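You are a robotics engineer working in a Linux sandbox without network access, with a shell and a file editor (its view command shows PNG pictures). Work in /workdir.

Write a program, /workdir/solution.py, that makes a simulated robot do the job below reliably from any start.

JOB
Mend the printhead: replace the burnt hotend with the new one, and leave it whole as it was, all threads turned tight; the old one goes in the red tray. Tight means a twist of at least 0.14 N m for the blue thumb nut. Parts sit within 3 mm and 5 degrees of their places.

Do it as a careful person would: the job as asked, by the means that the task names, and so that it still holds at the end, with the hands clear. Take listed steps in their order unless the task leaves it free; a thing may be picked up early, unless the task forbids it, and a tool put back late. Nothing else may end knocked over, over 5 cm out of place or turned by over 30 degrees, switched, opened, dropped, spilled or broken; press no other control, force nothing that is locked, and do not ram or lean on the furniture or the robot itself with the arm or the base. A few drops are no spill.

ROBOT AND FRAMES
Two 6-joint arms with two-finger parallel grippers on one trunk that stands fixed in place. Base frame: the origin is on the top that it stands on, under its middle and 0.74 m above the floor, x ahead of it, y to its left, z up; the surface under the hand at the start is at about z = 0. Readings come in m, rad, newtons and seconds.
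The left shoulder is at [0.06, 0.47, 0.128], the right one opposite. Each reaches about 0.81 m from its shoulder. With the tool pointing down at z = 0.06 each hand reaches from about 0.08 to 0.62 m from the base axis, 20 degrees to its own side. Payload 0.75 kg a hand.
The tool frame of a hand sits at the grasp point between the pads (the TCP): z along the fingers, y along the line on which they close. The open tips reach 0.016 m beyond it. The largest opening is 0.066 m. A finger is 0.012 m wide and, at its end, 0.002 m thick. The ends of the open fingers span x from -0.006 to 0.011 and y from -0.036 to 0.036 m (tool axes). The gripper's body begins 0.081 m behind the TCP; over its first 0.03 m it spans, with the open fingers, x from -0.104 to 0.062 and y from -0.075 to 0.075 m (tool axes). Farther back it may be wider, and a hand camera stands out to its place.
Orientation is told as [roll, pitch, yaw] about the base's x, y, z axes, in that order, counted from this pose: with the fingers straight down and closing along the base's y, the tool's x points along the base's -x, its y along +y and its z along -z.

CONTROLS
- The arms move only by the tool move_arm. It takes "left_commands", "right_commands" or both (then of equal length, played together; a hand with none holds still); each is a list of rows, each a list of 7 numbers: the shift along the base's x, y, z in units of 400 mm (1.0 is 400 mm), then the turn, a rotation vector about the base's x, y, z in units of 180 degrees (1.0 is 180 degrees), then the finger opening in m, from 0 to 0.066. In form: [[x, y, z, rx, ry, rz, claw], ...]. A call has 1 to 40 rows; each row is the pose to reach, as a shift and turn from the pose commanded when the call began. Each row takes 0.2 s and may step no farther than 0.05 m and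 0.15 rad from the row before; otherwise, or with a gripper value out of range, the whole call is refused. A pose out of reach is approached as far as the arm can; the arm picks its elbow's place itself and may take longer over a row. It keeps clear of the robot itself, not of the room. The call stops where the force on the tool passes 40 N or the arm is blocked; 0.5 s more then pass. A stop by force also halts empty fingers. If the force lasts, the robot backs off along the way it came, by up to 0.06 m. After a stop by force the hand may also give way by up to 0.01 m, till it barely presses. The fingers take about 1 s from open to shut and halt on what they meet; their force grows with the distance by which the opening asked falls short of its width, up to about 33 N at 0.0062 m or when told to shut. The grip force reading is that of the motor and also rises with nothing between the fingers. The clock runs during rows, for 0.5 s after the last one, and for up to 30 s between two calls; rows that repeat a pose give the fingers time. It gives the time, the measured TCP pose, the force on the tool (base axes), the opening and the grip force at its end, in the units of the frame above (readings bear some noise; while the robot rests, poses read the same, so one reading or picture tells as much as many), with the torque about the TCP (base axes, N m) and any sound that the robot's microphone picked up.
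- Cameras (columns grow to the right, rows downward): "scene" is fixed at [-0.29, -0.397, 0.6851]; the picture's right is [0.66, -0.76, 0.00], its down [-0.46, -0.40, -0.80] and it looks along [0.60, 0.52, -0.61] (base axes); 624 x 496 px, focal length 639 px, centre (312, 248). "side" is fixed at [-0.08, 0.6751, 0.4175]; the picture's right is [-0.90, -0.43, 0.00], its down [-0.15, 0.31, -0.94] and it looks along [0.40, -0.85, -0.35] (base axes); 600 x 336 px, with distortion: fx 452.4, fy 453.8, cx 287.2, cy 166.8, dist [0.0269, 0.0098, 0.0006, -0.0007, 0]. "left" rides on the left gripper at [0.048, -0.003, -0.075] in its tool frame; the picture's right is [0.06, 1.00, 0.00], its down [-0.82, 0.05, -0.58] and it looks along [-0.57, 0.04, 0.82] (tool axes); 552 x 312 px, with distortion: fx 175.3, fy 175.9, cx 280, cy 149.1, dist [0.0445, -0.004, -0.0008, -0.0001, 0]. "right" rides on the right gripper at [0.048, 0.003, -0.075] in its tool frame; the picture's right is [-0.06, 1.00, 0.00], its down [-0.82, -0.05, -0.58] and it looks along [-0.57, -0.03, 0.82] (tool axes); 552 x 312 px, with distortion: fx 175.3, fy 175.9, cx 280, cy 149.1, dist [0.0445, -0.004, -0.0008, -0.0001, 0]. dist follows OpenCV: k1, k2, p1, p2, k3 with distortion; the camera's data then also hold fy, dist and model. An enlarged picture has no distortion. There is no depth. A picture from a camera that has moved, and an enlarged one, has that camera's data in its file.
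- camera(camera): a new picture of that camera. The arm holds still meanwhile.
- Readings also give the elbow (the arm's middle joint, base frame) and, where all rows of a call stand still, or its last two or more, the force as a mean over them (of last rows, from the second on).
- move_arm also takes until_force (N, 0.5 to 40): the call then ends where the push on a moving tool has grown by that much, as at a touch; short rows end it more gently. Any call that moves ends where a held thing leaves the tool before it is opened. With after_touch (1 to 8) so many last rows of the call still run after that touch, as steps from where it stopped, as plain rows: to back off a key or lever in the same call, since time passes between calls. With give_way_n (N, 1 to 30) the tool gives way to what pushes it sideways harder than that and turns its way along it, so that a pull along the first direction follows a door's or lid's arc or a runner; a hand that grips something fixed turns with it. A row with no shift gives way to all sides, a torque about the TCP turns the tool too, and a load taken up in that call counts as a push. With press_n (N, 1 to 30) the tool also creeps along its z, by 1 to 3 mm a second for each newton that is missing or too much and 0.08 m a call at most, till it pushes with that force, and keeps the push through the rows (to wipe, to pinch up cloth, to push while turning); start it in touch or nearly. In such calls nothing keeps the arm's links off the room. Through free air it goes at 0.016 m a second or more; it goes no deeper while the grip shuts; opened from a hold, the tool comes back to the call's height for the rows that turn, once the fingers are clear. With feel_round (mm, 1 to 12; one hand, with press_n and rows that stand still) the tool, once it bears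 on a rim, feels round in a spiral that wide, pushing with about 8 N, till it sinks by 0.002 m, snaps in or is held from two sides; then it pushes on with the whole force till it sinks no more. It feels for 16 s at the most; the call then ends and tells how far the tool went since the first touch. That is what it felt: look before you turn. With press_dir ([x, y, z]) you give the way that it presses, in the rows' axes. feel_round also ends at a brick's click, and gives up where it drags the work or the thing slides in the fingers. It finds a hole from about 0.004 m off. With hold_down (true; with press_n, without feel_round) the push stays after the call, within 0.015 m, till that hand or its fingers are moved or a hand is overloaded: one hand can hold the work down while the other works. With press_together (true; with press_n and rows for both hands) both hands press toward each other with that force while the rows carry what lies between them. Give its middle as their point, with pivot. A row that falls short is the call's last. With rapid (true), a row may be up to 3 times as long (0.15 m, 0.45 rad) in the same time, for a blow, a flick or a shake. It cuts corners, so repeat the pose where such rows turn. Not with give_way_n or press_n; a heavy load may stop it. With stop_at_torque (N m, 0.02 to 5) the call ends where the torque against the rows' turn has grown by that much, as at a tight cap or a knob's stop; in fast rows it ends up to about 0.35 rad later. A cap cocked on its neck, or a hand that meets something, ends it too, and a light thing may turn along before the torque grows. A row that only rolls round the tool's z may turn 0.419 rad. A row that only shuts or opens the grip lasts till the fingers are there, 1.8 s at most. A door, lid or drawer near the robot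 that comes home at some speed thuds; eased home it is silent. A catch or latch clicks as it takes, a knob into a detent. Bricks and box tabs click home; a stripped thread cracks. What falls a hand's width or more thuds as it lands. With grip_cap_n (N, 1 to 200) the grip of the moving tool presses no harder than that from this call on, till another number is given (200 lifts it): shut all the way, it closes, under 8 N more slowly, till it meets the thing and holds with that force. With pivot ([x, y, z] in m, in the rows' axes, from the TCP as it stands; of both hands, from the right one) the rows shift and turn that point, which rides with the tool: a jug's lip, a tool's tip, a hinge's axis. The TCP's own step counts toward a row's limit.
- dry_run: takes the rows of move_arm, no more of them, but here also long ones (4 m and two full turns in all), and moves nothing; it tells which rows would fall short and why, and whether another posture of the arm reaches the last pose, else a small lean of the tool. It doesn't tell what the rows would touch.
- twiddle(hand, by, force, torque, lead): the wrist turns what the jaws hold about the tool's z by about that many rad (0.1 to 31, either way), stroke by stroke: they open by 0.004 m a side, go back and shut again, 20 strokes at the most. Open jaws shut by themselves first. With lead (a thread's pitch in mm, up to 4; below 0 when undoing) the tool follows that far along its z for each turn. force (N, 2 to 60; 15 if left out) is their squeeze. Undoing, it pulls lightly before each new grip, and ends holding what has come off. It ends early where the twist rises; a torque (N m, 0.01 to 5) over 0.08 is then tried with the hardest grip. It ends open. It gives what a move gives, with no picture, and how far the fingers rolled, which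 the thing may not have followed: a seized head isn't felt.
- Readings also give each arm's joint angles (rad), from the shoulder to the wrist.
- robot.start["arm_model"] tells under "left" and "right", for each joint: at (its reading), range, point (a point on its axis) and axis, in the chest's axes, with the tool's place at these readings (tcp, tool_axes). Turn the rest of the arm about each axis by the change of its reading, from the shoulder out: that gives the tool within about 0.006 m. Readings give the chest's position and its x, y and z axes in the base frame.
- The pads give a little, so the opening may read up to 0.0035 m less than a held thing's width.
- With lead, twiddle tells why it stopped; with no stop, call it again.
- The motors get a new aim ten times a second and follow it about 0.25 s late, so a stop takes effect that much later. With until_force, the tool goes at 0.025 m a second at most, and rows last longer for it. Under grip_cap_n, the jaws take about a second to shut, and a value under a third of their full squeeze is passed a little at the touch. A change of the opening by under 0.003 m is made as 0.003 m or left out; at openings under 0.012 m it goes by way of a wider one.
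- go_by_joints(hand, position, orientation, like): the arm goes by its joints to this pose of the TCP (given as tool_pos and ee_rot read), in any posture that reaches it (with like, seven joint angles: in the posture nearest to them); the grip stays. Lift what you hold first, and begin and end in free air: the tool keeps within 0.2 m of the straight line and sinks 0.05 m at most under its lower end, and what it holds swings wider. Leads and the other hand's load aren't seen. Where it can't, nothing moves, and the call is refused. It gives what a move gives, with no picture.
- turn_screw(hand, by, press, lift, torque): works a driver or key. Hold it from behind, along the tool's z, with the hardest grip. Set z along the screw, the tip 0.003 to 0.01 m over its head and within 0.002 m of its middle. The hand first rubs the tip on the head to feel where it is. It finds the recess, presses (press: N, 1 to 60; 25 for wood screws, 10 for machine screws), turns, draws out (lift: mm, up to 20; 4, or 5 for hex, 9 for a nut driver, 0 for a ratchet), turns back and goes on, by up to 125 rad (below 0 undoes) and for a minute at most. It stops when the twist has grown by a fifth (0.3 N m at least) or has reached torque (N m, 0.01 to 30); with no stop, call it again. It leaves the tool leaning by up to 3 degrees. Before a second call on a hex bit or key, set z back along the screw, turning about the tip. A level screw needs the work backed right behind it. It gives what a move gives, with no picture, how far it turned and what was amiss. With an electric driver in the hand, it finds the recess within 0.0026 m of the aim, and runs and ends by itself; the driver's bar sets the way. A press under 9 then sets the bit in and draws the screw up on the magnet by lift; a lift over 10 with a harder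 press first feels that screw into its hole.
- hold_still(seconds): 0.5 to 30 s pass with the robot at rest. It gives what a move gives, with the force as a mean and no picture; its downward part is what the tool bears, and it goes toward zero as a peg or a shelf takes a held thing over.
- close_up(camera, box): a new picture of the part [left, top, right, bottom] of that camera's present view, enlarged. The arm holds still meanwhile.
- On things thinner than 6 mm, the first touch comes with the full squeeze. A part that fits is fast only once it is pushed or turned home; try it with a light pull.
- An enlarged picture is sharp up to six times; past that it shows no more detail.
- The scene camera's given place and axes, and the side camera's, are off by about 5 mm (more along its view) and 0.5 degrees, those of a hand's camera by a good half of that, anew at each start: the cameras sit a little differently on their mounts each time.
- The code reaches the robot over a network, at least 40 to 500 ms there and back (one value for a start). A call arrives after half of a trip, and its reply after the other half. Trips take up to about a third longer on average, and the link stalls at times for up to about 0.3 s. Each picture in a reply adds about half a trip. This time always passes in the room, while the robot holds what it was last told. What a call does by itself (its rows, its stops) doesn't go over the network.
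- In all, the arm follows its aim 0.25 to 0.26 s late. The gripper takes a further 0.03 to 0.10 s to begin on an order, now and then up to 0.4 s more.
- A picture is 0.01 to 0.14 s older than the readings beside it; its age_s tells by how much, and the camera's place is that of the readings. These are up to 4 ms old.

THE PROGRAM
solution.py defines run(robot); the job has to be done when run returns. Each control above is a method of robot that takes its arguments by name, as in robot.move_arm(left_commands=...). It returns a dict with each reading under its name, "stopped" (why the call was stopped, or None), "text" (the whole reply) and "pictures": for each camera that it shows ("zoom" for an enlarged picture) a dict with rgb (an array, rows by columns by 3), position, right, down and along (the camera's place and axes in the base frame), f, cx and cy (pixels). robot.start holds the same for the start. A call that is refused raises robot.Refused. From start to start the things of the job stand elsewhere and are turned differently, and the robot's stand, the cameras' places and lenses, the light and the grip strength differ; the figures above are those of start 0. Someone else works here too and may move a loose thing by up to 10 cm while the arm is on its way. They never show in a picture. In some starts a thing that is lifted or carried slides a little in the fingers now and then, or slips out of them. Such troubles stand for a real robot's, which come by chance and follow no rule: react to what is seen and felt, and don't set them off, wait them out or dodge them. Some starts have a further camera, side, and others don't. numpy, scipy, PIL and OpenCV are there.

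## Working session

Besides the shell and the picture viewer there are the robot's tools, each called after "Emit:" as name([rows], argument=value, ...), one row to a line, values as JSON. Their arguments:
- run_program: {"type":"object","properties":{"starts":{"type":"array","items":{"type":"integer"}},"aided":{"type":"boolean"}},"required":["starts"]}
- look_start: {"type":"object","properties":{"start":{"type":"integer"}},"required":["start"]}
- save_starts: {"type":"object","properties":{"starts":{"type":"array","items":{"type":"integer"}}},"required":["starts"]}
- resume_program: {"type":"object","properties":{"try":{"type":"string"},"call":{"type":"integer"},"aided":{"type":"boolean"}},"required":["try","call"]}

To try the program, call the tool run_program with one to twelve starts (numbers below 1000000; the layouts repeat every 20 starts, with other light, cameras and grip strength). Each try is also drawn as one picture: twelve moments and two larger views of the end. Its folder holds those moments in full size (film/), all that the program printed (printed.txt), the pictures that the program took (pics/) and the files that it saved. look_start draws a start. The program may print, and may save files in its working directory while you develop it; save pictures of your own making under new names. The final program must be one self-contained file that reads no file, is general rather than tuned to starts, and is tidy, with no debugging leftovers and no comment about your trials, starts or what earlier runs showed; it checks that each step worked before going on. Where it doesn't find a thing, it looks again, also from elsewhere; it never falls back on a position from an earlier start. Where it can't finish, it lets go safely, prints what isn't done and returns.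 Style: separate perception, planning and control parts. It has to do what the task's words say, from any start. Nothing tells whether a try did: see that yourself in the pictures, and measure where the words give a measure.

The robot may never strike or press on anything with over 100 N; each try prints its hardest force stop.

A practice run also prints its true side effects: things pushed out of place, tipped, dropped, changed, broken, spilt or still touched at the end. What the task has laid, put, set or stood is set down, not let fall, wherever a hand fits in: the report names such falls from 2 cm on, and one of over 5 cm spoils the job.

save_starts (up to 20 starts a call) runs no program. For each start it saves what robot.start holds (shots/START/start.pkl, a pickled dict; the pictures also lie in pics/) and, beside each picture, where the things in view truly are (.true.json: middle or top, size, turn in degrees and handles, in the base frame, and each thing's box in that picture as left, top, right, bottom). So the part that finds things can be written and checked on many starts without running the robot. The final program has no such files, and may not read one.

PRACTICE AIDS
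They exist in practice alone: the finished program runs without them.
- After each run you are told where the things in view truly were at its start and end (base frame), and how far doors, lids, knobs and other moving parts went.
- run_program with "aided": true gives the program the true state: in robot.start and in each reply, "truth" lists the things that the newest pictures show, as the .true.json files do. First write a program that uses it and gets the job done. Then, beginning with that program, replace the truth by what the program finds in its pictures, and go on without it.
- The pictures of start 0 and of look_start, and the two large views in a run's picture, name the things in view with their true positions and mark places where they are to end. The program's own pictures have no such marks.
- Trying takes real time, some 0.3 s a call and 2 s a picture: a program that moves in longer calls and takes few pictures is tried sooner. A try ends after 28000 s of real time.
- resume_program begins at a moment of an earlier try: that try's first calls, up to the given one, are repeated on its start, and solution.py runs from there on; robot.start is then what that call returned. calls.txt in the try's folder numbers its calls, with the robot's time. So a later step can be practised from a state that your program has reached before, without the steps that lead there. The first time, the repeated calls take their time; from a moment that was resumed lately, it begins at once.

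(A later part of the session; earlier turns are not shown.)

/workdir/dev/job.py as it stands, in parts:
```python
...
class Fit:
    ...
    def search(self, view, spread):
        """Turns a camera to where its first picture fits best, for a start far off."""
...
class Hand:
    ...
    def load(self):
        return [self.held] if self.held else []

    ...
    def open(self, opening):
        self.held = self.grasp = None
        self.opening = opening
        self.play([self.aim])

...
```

```bash
cd /workdir/dev; cat > t34.py <<'EOF'
import pickle,re,numpy as np,collections
np.set_printoptions(precision=2,suppress=True,linewidth=170)
D=pickle.load(open('../runs/029_start13/dry.pkl','rb'))
print(D[0][-1][:500]); C=collections.Counter()
bad=[]
for side,T,q,g,d,n,r in D:
    m=re.search(rf'row {n}\b[^\n]*',r)
    C[bool(m)]+=1
    if m: bad.append((d,side,q,np.array(g)*1000,(T[:3,3]*1000).round(),m.group(0)[:90]))
print(C)
for b in sorted(bad,key=lambda b:b[0])[:40]: print(f'{b[0]:.3f}',*b[1:])
EOF
python3 t34.py; cat /tmp/t30.txt | tail -n +5
```

```text
every row is in reach
Counter({False: 237, True: 23})
0.128 left [ 1.2  -0.28  2.91  1.56  0.52  0.07] [11.9 30.  30. ] [ 41. 244.  19.] row 13 (row 13: the arm would meet the robot's body; short by 0.04 m and 0.0 rad; no clear
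0.136 right [ 1.24 -0.47  2.89  0.48  0.57 -0.75] [ 9.91 30.   30.  ] [  63. -306.    9.] row 10 (row 10: the arm would meet the robot's body; short by 0.029 m and 0.0 rad; no clea
0.144 left [ 0.93 -0.47  2.86  0.78  0.72 -0.36] [19.62 30.   30.  ] [ 81. 288.  31.] row 12 (row 12: the arm would meet the robot's body; short by 0.019 m and 0.0 rad; no clea
0.146 right [ 0.47 -0.21  2.85  1.25  0.7   2.79] [15.79 30.   30.  ] [ 163. -282.   16.] row 9 (row 9: joint 6 at its end (1 is at the shoulder); short by 0.05 m and 0.0 rad; no c
0.152 right [ 0.46 -0.42  2.83  0.75  0.6  -1.14] [30. 30. 30.] [ 187. -321.   24.] row 8 (row 8: the arm would meet the robot's body; short by 0.014 m and 0.0 rad; no clear 
0.154 left [ 0.43 -0.14  2.82  1.21  0.99 -2.7 ] [20.75 30.   30.  ] [128. 268.  39.] row 9 (row 9: the arm would meet the robot's body; short by 0.01 m and 0.0 rad; no clear p
0.159 right [ 0.66 -0.37  2.81  0.47  0.58 -2.52] [10.96 30.   30.  ] [ 167. -323.   10.] row 9 (row 9: the arm would meet the robot's body; short by 0.051 m and 0.0 rad; no clear 
0.165 left [ 0.45 -0.3   2.79  0.79  0.91 -2.48] [12.68 30.   30.  ] [137. 309.  30.] row 8 (row 8: the arm would meet the robot's body; short by 0.042 m and 0.0 rad; no clear 
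0.168 left [ 0.62 -0.23  2.78  0.9   0.93  0.2 ] [11.03 30.   30.  ] [103. 285.  31.] row 10 (row 10: the arm would meet the robot's body; short by 0.031 m and 0.0 rad; no clea
0.171 left [ 0.15  0.02  2.77  1.29  0.97 -0.35] [21.13 30.   30.  ] [199. 288.  24.] row 8 (row 8: the arm would meet the robot's body; short by 0.031 m and 0.0 rad; another p
0.179 left [ 1.   -0.01  2.74  0.89  1.15  0.71] [ 7.2 30.  30. ] [ -2. 305.  33.] row 8 (row 8: the arm would meet the robot's body; short by 0.04 m and 0.0 rad; no clear p
0.184 right [0.12 0.06 2.72 1.07 1.11 0.28] [14.01 30.   30.  ] [ 174. -298.   29.] row 10 (row 10: the arm would meet the robot's body; short by 0.034 m and 0.0 rad; no clea
0.187 right [ 1.29 -0.3   2.71 -0.08  0.77  1.86] [18.04 30.   30.  ] [ 116. -317.   10.] row 9 (row 9: the arm would meet the robot's body; short by 0.044 m and 0.0 rad; no clear 
0.195 left [ 0.33  0.1   2.68  0.72  1.21 -2.75] [ 5.86 30.   30.  ] [102. 325.  25.] row 9 (row 9: the arm would meet the robot's body; short by 0.061 m and 0.0 rad; no clear 
0.196 right [ 0.99 -0.43  2.68  0.07  0.96  0.86] [ 7.3 30.  30. ] [ 133. -338.   38.] row 8 (row 8: the arm would meet the robot's body; short by 0.051 m and 0.0 rad; no clear 
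0.203 left [ 1.22 -0.34  2.65  0.01  0.96  1.74] [15.44 30.   30.  ] [110. 327.  30.] row 8 (row 8: the arm would meet the robot's body; short by 0.036 m and 0.0 rad; no clear 
0.205 right [ 0.71 -0.15  2.65  0.72  0.59  2.01] [18.68 30.   30.  ] [ 184. -267.   10.] row 9 (row 9: the arm would meet the robot's body; short by 0.015 m and 0.0 rad; no clear 
0.207 right [ 0.06  0.02  2.64  0.75  1.01 -2.06] [24.5 30.  30. ] [ 196. -347.    8.] row 8 (row 8: the arm would meet the robot's body; short by 0.035 m and 0.0 rad; no clear 
0.223 right [0.91 0.17 2.58 0.95 1.22 1.75] [14.02 30.   30.  ] [  30. -259.   30.] row 9 (row 9: the arm would meet the robot's body; short by 0.036 m and 0.0 rad; no clear 
0.235 right [ 0.72 -0.17  2.54  0.17  1.12  1.32] [23. 30. 30.] [ 153. -349.   33.] row 10 (row 10: the arm would meet the robot's body; short by 0.056 m and 0.0 rad; no clea
0.243 left [1.27 0.07 2.51 0.31 1.32 1.28] [ 7.82 30.   30.  ] [ 35. 349.  29.] row 13 (row 13: the arm would meet the robot's body; short by 0.053 m and 0.0 rad; no clea
0.247 left [ 1.29 -0.06  2.5  -0.12  1.26 -1.34] [ 7.74 30.   30.  ] [119. 349.  34.] row 9 (row 9: the arm would meet the robot's body; short by 0.05 m and 0.0 rad; no clear p
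0.277 right [1.14 0.11 2.39 0.17 1.4  1.16] [14.24 30.   30.  ] [  88. -331.   36.] row 11 (row 11: the arm would meet the robot's body; short by 0.041 m and 0.0 rad; no clea
17 N@[-7, 189] y-12 C:r4.1 B:r5.2 N:l5.8 27s
18 N@[-24, 129] y-134 C:l3.6 B:r4.9 S:l15.7 N:l5.5 50s
19 N@[-131, 47] y-54 C:l3.4 B:r5.2 S:l20.0 N:l5.7 58s
20 N@[-135, 84] y29 C:l2.5 B:r5.4 N:l7.2 29s
21 N@[-50, -107] y24 C:l3.3 B:r5.1 S:r15.7 N:r5.1 63s
22 N@[56, -121] y21 C:l2.2 B:r6.1 S:r33.1 N:l6.8 67s
23 N@[-44, 103] y52 C:r4.0 B:r5.1 N:l5.9 28s
```

```bash
cd /workdir; cat /tmp/t30.txt | tail -60; ps aux | grep python | head; wc -l src/*.py
```

```text
13 N@[-207, 211] y-100 C:l2.4 B:r6.0 S:l37.2 S:l15.4 N:l5.4 72s
14 N@[-57, 186] y50 C:l4.0 B:r4.9 S:l16.7 N:l6.0 50s
15 N@[-20, -99] y103 C:l2.3 B:r5.3 S:r33.1 S:l18.2 N:l6.2 79s
16 N@[-68, 151] y-107 C:r3.9 B:r4.9 S:l14.9 N:l5.6 51s
17 N@[-7, 189] y-12 C:r4.1 B:r5.2 N:l5.8 27s
18 N@[-24, 129] y-134 C:l3.6 B:r4.9 S:l15.7 N:l5.5 50s
19 N@[-131, 47] y-54 C:l3.4 B:r5.2 S:l20.0 N:l5.7 58s
20 N@[-135, 84] y29 C:l2.5 B:r5.4 N:l7.2 29s
21 N@[-50, -107] y24 C:l3.3 B:r5.1 S:r15.7 N:r5.1 63s
22 N@[56, -121] y21 C:l2.2 B:r6.1 S:r33.1 N:l6.8 67s
23 N@[-44, 103] y52 C:r4.0 B:r5.1 N:l5.9 28s
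24 N@[-129, 79] y-132 C:l3.2 B:r4.9 S:l14.7 N:l5.3 51s
25 N@[54, 179] y49 C:l3.6 B:r5.7 N:l7.1 31s
agent     7056  0.0  0.0   4320  2616 ?        S    08:23   0:00 grep python
  170 src/10_geometry.py
  153 src/20_solids.py
  148 src/30_things.py
  356 src/40_fitting.py
  284 src/50_bench.py
  197 src/60_plan.py
  180 src/70_hand.py
  394 src/80_work.py
   52 src/90_job.py
 1934 total
```

```bash
cd /workdir; cat src/10_geometry.py src/20_solids.py src/30_things.py
```

```text
import contextlib
import functools
import itertools
from collections import namedtuple

import cv2
import numpy as np
from scipy.spatial import ConvexHull
from scipy.spatial.transform import Rotation

MM = 0.001
DEG = np.pi / 180
X, Y, Z = np.eye(3)


# ======================================================================================
# Geometry: poses are 4 x 4 matrices, lengths are metres
# ======================================================================================

def unit(v):
    return np.asarray(v, float) / np.linalg.norm(v)


def turn(vector):
    return Rotation.from_rotvec(np.array(vector, float)).as_matrix()


def turn_vector(rotation):
    return Rotation.from_matrix(np.array(rotation)).as_rotvec()


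def angle_between(a, b):
    return float(np.arccos(np.clip(unit(a) @ unit(b), -1, 1)))


def swing(a, b):
    """The shortest rotation that takes direction a to direction b."""
    axis = np.cross(a, b)
    if np.linalg.norm(axis) < 1e-9:
        axis = np.cross(a, X if abs(unit(a)[0]) < 0.9 else Y)
    return turn(unit(axis) * angle_between(a, b))


def pose(position=(0, 0, 0), rotation=np.eye(3)):
    result = np.eye(4)
    result[:3, :3], result[:3, 3] = rotation, position
    return result


def inverse(frame):
    return pose(-frame[:3, :3].T @ frame[:3, 3], frame[:3, :3].T)


def carry(frame, points):
    return np.asarray(points, float) @ frame[:3, :3].T + frame[:3, 3]


def shifted(frame, shift):
    return pose(frame[:3, 3] + shift, frame[:3, :3])


def nudged(frame, step):
    """The frame shifted by step[:3] and turned about its origin by step[3:] (base axes)."""
    return pose(frame[:3, 3] + step[:3], turn(step[3:]) @ frame[:3, :3])


def step_between(start, end):
    return np.r_[end[:3, 3] - start[:3, 3], turn_vector(end[:3, :3] @ start[:3, :3].T)]


def spun(frame, angle):
    """The frame turned about its own z."""
    return frame @ pose(rotation=turn(Z * angle))


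def turned_about(frame, point, vector):
    return pose(point, turn(vector)) @ shifted(frame, -point)


def wrapped(angle):
    return (angle + np.pi) % (2 * np.pi) - np.pi


FINGERS_DOWN = np.diag([-1.0, 1.0, -1.0])


class Chain:
    """Kinematics of one arm, from the model that the robot gives."""

    MOVING = [0, 1, 3, 4, 5, 6]
    INWARD_SWING = 1.33

    def __init__(self, start, side):
        model = start["arm_model"][side]
        chest = np.array(start["chest position"])
        self.rest = np.array(model["at"])[self.MOVING]
        self.limits = np.array(model["range"])[self.MOVING]
        self.limits[0, 1] = self.INWARD_SWING
        self.points = np.array(model["point"])[self.MOVING] + chest
        self.axes = np.array([unit(model["axis"][i]) for i in self.MOVING])
        axes = Rotation.from_matrix(np.array(model["tool_axes"]).T).as_matrix()
        self.tool = pose(np.array(model["tcp"]) + chest, axes)
        self.span = np.linalg.norm(self.points[[2, 4]] - self.points[[1, 2]], axis=1).sum()

    def lay_out(self, joints):
        """The tool's pose, and each joint's place and axis."""
        turns = Rotation.from_rotvec(self.axes * (joints - self.rest)[:, None]).as_matrix()
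        link, points, axes = np.eye(4), [], []
        for rotation, point, axis in zip(turns, self.points, self.axes):
            points.append(carry(link, point))
            axes.append(link[:3, :3] @ axis)
            link = link @ pose(point - rotation @ point, rotation)
        return link @ self.tool, np.array(points), np.array(axes)

    def forward(self, joints):
        return self.lay_out(joints)[0]

    def jacobian(self, joints):
        tool, points, axes = self.lay_out(joints)
        return tool, np.vstack([np.cross(axes, tool[:3, 3] - points).T, axes.T])

    def posture(self, target):
        """The joint angles for a pose with the elbow up and the wrist bent down, or None."""
        wrist = carry(target @ inverse(self.tool), self.points[4])
        if np.linalg.norm(wrist - self.points[1]) > self.span:
            return None
        now, then = (point - self.points[0] for point in (self.points[4], wrist))
        seed = self.rest.copy()
        seed[0] += wrapped(np.arctan2(then[1], then[0]) - np.arctan2(now[1], now[0])) * self.axes[0, 2]
        joints = self.solve(target, seed)
        if joints is not None:
            if wrapped(joints[4]) < 0:
                joints[3:] = joints[3] + np.pi, -joints[4], joints[5] + np.pi
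            joints[3:] = wrapped(joints[3:])
        return joints

    def solve(self, target, seed):
        """The joint angles near seed that give the target pose, or None."""
        joints = np.array(seed, float)
        for _ in range(40):
            tool, jacobian = self.jacobian(joints)
            error = step_between(tool, target)
            if np.abs(error).max() < 1e-6:
                return joints
            step = np.linalg.solve(jacobian.T @ jacobian + 1e-6 * np.eye(6), jacobian.T @ error)
            joints += step / max(1.0, np.abs(step).max() / 0.4)
        return None

    def margins(self, joints):
        return np.minimum(joints - self.limits[:, 0], self.limits[:, 1] - joints)

    def line(self, joints, target, stride=0.02):
        """Joint angles, one set a row, that lead the tool straight to the target, or None."""
        here = self.forward(joints)
        step = step_between(here, target)
        count = int(max(np.linalg.norm(step[:3]) / stride, np.linalg.norm(step[3:]) / 0.1)) + 1
        path = []
        for k in range(1, count + 1):
            joints = self.solve(nudged(here, step * k / count), joints)
            if joints is None or self.margins(joints).min() < -0.05:
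                return None
            path.append(joints)
        return path

    def sweep(self, start, end):
        """Joint angles, one set a row, that change evenly from start to end."""
        tools = [self.forward(joints) for joints in np.linspace(start, end, 9)]
        steps = np.array([step_between(a, b) for a, b in zip(tools, tools[1:])])
        pace = max(np.linalg.norm(steps[:, :3], axis=1).max() / 0.03, np.linalg.norm(steps[:, 3:], axis=1).max() / 0.11)
        return list(np.linspace(start, end, int(8 * pace) + 2)[1:])


# ======================================================================================
# Shapes: every thing is a few convex solids, each of one paint
# ======================================================================================

PAINTS = {
    "nothing": (128, 128, 128), "robot": (32, 31, 31), "table": (115, 120, 130),
    "board": (160, 148, 125), "grey": (100, 100, 105), "black": (40, 40, 42),
    "steel": (135, 135, 138), "burnt": (60, 43, 34), "orange": (185, 95, 42),
    "blue": (35, 70, 150), "red": (160, 40, 38), "tray": (165, 66, 62), "bore": (14, 20, 40),
    "soot": (42, 39, 39),
}
PAINT = {name: index for index, name in enumerate(PAINTS)}
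ROUGH = np.inf
FAR = 0.03
BOTH = (-1, 1)


class Solid:
    """The convex hull of some corners, true to the real thing within error (both in mm)."""

    def __init__(self, corners, paint, error=0.15):
        self.corners = np.array(corners, float) * MM
        self.paint, self.error = PAINT[paint], error * MM
        hull = ConvexHull(self.corners)
        self.planes = hull.equations[np.unique(hull.equations.round(7), axis=0, return_index=True)[1]]
        self.middle = (self.corners.min(axis=0) + self.corners.max(axis=0)) / 2
        self.radius = np.linalg.norm(self.corners - self.middle, axis=1).max()
        face, corner = np.nonzero(hull.neighbors > np.arange(len(hull.neighbors))[:, None])
        normals = hull.equations[np.c_[face, hull.neighbors[face, corner]], :3]
        ends = np.c_[hull.simplices[face, (corner + 1) % 3], hull.simplices[face, (corner + 2) % 3]]
        flatness = (normals[:, 0] * normals[:, 1]).sum(axis=1)
        self.edges, self.edge_normals = ends[flatness < 0.99999], normals[flatness < 0.99999]

    def skin(self):
        """Points along the edges, the closer together the smaller the solid is."""
        spacing = max(2 * MM, self.radius / 10)
        points = np.concatenate([np.linspace(a, b, int(np.linalg.norm(b - a) / spacing) + 2)
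                                 for a, b in self.corners[self.edges]])
        return points[np.unique((points / spacing).round(), axis=0, return_index=True)[1]]

    def entry(self, origin, rays):
        """How far each unit ray goes before it enters the solid (inf where it misses)."""
        result = np.full(len(rays), np.inf)
        offset = self.middle - origin
        near = np.flatnonzero(offset @ offset - (rays @ offset) ** 2 < self.radius ** 2)
        slope = rays[near] @ self.planes[:, :3].T
        reach = -(self.planes[:, :3] @ origin + self.planes[:, 3]) / (slope + 1e-15)
        enter = np.where(slope < 0, reach, -np.inf).max(axis=1)
        leave = np.where(slope < 0, np.inf, reach).min(axis=1)
        hit = (enter < leave) & (enter > 0)
        result[near[hit]] = enter[hit]
        return result

    def distance(self, points):
        """A lower bound on how near the points come, below zero inside and FAR at most."""
        near = points[((points - self.middle) ** 2).sum(axis=1) < (self.radius + FAR) ** 2]
        return (near @ self.planes[:, :3].T + self.planes[:, 3]).max(axis=1).min(initial=FAR)


def block(xs, ys, zs, paint, bevel=0.0, **error):
    corners = np.array(list(itertools.product(xs, ys, zs)), float)
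    if bevel:
        inward = np.sign(corners.mean(axis=0) - corners) * bevel
        corners = np.concatenate([corners + inward * (1 - axis) for axis in (X, Y, Z)])
    return Solid(corners, paint, **error)


def drum(profile, paint, at=(0, 0), sides=36, **error):
    """A solid of revolution about z from (radius, height) pairs."""
    angles = np.arange(sides) * 2 * np.pi / sides
    return Solid([(at[0] + radius * np.cos(a), at[1] + radius * np.sin(a), height)
                  for radius, height in profile for a in angles], paint, **error)


def rod(radius, zs, paint, at=(0, 0), sides=36, **error):
    return drum([(radius, z) for z in zs], paint, at, sides, **error)


def basin(half_x, half_y, corner, floor, height, taper, paint):
    """A floor and four walls with rounded upright edges, narrower by taper at the foot."""
    rim = [np.array([sx * (half_x - corner + corner * np.cos(a)), sy * (half_y - corner + corner * np.sin(a))])
           for sx in BOTH for sy in BOTH for a in np.linspace(0, np.pi / 2, 5)]
    walls = [[point for point in rim if s * point[k] > half - corner / 3]
             for k, half in enumerate((half_x, half_y)) for s in BOTH]
    foot = 1 - taper / np.array([half_x, half_y])
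    return [Solid([*((*point * foot, 0) for point in outline), *((*point, top) for point in outline)], paint, 0.8)
            for outline, top in ((rim, floor), *((wall, height) for wall in walls))]


class Body:
    """A shape at its believed pose."""

    def __init__(self, name, solids, frame):
        self.name, self.solids, self.pose = name, solids, np.array(frame)
        self.radius = max(np.linalg.norm(solid.middle) + solid.radius for solid in solids)

    def at(self, frame):
        return Body(self.name, self.solids, frame)

    @property
    def position(self):
        return self.pose[:3, 3].copy()

    @property
    def axis(self):
        return self.pose[:3, 2].copy()

    @property
    def skin(self):
        return carry(self.pose, np.concatenate([solid.skin for solid in self.solids]))

    @property
    def bottom(self):
        return min(carry(self.pose, solid.corners)[:, 2].min() for solid in self.solids)

    def entry(self, origin, rays):
        """Range and paint of what each ray meets first on this body."""
        local_origin, local_rays = carry(inverse(self.pose), origin), rays @ self.pose[:3, :3]
        ranges = np.array([solid.entry(local_origin, local_rays) for solid in self.solids])
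        first = ranges.argmin(axis=0)
        return ranges.min(axis=0), np.array([solid.paint for solid in self.solids])[first]

    def distance(self, points):
        local = carry(inverse(self.pose), points)
        local = local[(local ** 2).sum(axis=1) < (self.radius + FAR) ** 2]
        return min(solid.distance(local) for solid in self.solids) if len(local) else FAR


def gap(bodies, others):
    """How near two sets of bodies come to each other, FAR at most."""
    pairs = [(a, b) for a in bodies for b in others
             if np.linalg.norm(a.position - b.position) < a.radius + b.radius + FAR]
    return min((b.distance(a.skin) for pair in pairs for a, b in (pair, pair[::-1])), default=FAR)


def slack(shift_mm, turn_deg, rise_mm=None, tilt_deg=None):
    """Uncertainty of a pose; height and tilt may be known better or worse than the rest."""
    rise_mm = shift_mm if rise_mm is None else rise_mm
    tilt_deg = turn_deg if tilt_deg is None else tilt_deg
    return np.r_[np.array([shift_mm, shift_mm, rise_mm]) * MM,
                 np.array([tilt_deg, tilt_deg, turn_deg]) * DEG]


def cast(bodies, origin, rays):
    """Range, paint and body number of what each ray meets first."""
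    ranges, paints = map(np.array, zip(*(body.entry(origin, rays) for body in bodies)))
    owner = ranges.argmin(axis=0)
    nearest = ranges.min(axis=0)
    paint = np.where(np.isinf(nearest), PAINT["nothing"], paints[owner, np.arange(len(rays))])
    return nearest, paint, np.where(np.isinf(nearest), -1, owner)


# ======================================================================================
# The things of the job, in mm. The stand's frame is on the board under its middle, with y
# along its length; the board uses the same frame. Loose parts have theirs in their middle,
# with z up as they are built in and y along the line on which the fingers take them.
# ======================================================================================

BOARD_THICKNESS = 12 * MM
BOARD_X, BOARD_Y = (-95, 125), (-300, 300)
STUD_SPAN = 38
TRAY_FLOOR = 4 * MM
TRAY_INSIDE = np.array([36, 51, 22]) * MM

BOARD = [block(BOARD_X, BOARD_Y, (-12, 0), "board", bevel=1.5),
         block((-34, -26), (160, 230), (0, 4), "grey", error=ROUGH),
         *(rod(15, (0, 25.7), "grey", (-30, y)) for y in (160, 230)),
         *(block((sx * x, sx * 51.5), (sy * y, sy * 71.5), (0, 4.5), "orange")
           for sx in BOTH for sy in BOTH for x, y in ((45.5, 49.5), (29.5, 65.5)))]
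BOARD_EDGES = [*(block((x, x + 0.1), BOARD_Y, (-12, 20), "board") for x in BOARD_X),
               *(block(BOARD_X, (y, y + 0.1), (-12, 20), "board") for y in BOARD_Y)]
LEAFLET_ROOM = [Solid([(x, y, z) for z in (-12, 270) for x in (139 + 0.35 * z, 400) for y in (low, low + 200)],
                      "robot", ROUGH) for low in range(-400, 400, 200)]
STAND = [block((-45, 45), (-65, 65), (0, 14), "black", bevel=1.0),
         block((-27, 27), (-55, 55), (50, 60), "black", bevel=0.5),
         rod(18.5, (60, 60.2), "steel"),
         *(block((-16, 16), (s * 36, s * 52), (14, 50), "steel") for s in BOTH),
         *(rod(6.5, (60, 80), "steel", (0, s * STUD_SPAN), 6, error=0.4) for s in BOTH),
         *(rod(2.5, (80, 97), "steel", (0, s * STUD_SPAN), 12) for s in BOTH),
         *(rod(2.7, (60, 61.7), "steel", (sx * 20, sy * 48), 16) for sx in BOTH for sy in BOTH)]


def hotend_shape(paint, block_paint, nozzle_paint):
    return [drum([(0.5, -30.5), (3.3, -27.5), (3.3, -24.5)], nozzle_paint, sides=12, error=ROUGH),
            rod(7.9, (-24.5, -13), block_paint),
            rod(2, (-13, -8), "steel", sides=12, error=ROUGH),
            rod(10.9, (-8, 17.5), paint),
            drum([(5.9, 17.5), (5.9, 28.4), (4.6, 29.5)], paint),
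            rod(3, (29.5, 30.5), "black", sides=12, error=ROUGH)]


# Where the parts belong, in the stand's frame.
HOTEND_SEAT = pose((0, 0, 62.5 * MM))
COVER_SEAT = pose((0, 0, 75.5 * MM), turn(Z * 90 * DEG))
NUT_SEATS = [pose((0, s * STUD_SPAN * MM, 96.5 * MM)) for s in BOTH]
HOTEND_SEATS = [HOTEND_SEAT]

# Where on its axis the fingers take a part, how wide it is there and how far along them it sits.
Grip = namedtuple("Grip", "height width depth")
NUT_GRIP = Grip(2 * MM, 20 * MM, 12 * MM)
COVER_GRIP = Grip(2 * MM, 54 * MM, 8 * MM)
HOTEND_GRIPS = [Grip(10 * MM, 22 * MM, 10 * MM), Grip(-19.5 * MM, 16 * MM, 11 * MM)]

# paint: what a thing is spotted by. rests: the ways it can lie, the handiest first. spins: how
# many turns about z leave it as it is. entries: the heights over its seat at which it meets
# the printhead. squeeze: the force to hold it with.
Kind = namedtuple("Kind", "solids paint rests spins seats entries grips squeeze", defaults=[None] * 4)
UPRIGHT, LYING, UPSIDE_DOWN = (turn(Y * angle * DEG) for angle in (0, 90, 180))
ROUND = 24

TRAY = Kind(basin(45, 60, 8.3, 4, 23, 2, "tray"), "tray", [UPRIGHT], 2)
NUT = Kind([drum([(9.95, -2.6), (10.25, -1.6), (10.25, 5.7), (9.7, 6.5)], "blue", error=0.3),
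            rod(6.5, (-6.5, -2.5), "blue"),
            *(rod(3, (s * 6.5, s * 6.55), "bore", sides=20, error=1) for s in BOTH)],
           "blue", [UPRIGHT, LYING, UPSIDE_DOWN], ROUND, NUT_SEATS, [7 * MM], [NUT_GRIP], 20)
COVER = Kind([block((-STUD_SPAN, STUD_SPAN), (-9, 9), (4.5, 14.3), "orange"),
              block((-16, 16), (-21, 21), (4.5, 14.3), "orange"),
              *(rod(10, (4.5, 14.3), "orange", (s * STUD_SPAN, 0)) for s in BOTH),
              *(block((-16, 16), (s * 19, s * 21), (-14.5, 14.3), "orange") for s in BOTH),
              *(block((-14, 14), (s * 21, s * 27), (-14, 13.9), "black") for s in BOTH)],
             "orange", [UPRIGHT, UPSIDE_DOWN], 2, [COVER_SEAT], [17 * MM], [COVER_GRIP], 25)
NEW_HOTEND, BURNT_HOTEND = (Kind(hotend_shape(*paints), paints[0], [LYING], ROUND, HOTEND_SEATS,
                                 [23 * MM, 5.3 * MM], HOTEND_GRIPS, 30)
                            for paints in (("red", "steel", "orange"), ("burnt", "soot", "soot")))


class Part(Body):
    """A loose thing."""

    def __init__(self, name, kind, frame):
        super().__init__(name, kind.solids, frame)
        self.kind = kind

    def resting(self, rotation, ground):
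        """Its pose when it lies, turned so, on a point of some surface."""
        return pose(ground - Z * self.at(pose(rotation=rotation)).bottom, rotation)

    def stands_round(self, frame):
        """Whether, at that pose, a turn about the upright leaves it as it is."""
        return self.kind.spins == ROUND and abs(frame[2, 2]) > 0.95

    def lies_round(self, frame):
        return self.kind.spins == ROUND and not self.stands_round(frame)

    def end_for_end(self):
        """The pose in which it would look most as it does now, though the other way round."""
        bulk = max(self.solids, key=lambda solid: solid.radius).middle * self.lies_round(self.pose)
        return turned_about(self.pose, carry(self.pose, bulk), self.alike(self.pose)[0][:3, 1] * np.pi)

    def alike(self, frame):
        """The poses in which it fills the same room as at frame and has its y level."""
        if self.lies_round(frame):
            level = spun(frame, np.arctan2(frame[2, 1], frame[2, 0]))
            return [level, spun(level, np.pi)]
        return [spun(frame, 2 * np.pi * k / self.kind.spins) for k in range(self.kind.spins)]


def hold_at(grip, pitch):
    """A part's pose in the tool's frame when the fingers come at that angle to its axis."""
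    return pose((PAD_MIDDLE, 0, grip.depth)) @ inverse(pose(Z * grip.height, FINGERS_DOWN @ turn(Y * pitch)))


def squared(hold):
    """A part's pose in the tool's frame, turned as two flat pads turn it."""
    height = (PADS - hold[:3, 3]) @ hold[:3, 2]
    axis = unit(hold[:3, 2] * [1, 0, 1])
    return pose(carry(hold, Z * height) - axis * height, np.c_[np.cross(Y, axis), Y, axis])


# The robot's own shape and its table. Fingers and gripper are in the tool's frame.
FINGERTIP = 16 * MM
PAD_MIDDLE = 2.7 * MM
PADS = X * PAD_MIDDLE + Z * 10 * MM
FULL_OPENING = 0.066


@functools.lru_cache(maxsize=256)
def finger_shape(*openings):
    """The room that both fingers take at all the openings: the tapering ends exactly, the rest roughly."""
    tip, middle = ((-1.5, 8.55), (-0.1, 1.55), 16), ((-18.2, 17.35), (4.55, 22.6), -30)
    knuckle, root = ((-28, 27), (4.5, 26), -48), ((-28, 27), (4.5, 28), -82)
    return [Solid([(x, s * (opening / 2 / MM + y), z) for xs, ys, z in sections
                   for x in xs for y in ys for opening in openings], "robot", error)
            for s in BOTH for sections, error in (((tip, middle), 0.15), ((middle, knuckle, root), ROUGH))]


GRIPPER = [block((-36, 36), (-75, 75), (-108, -81), "robot", error=ROUGH),
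           block((-32, 32), (-32, 32), (-225, -108), "robot", error=ROUGH),
           block((30, 63), (-10, 10), (-92, -64), "robot", error=ROUGH),
           block((-118, -30), (-23, 23), (-146, -102), "robot", error=ROUGH)]
ARM_LINK = [rod(38, (-20, 320), "robot", sides=12, error=ROUGH)]
PEDESTAL = [rod(104, (0, 22), "robot", sides=12, error=ROUGH), rod(68, (22, 130), "robot", sides=12, error=ROUGH)]
TABLE = [block((-80, 650), (-650, 650), (-30, 0), "table", error=ROUGH)]
TRUNK = [rod(48, (0, 36), "robot", sides=16, error=ROUGH),
         rod(44, (36, 115), "robot", sides=16, error=ROUGH),
         *(Solid([(24 * np.cos(a) - 0.34 * (z - 115), 22 * np.sin(a), z)
                  for a in np.arange(12) * np.pi / 6 for z in (low, low + 150)], "robot", ROUGH)
           for low in range(115, 900, 150))]
```

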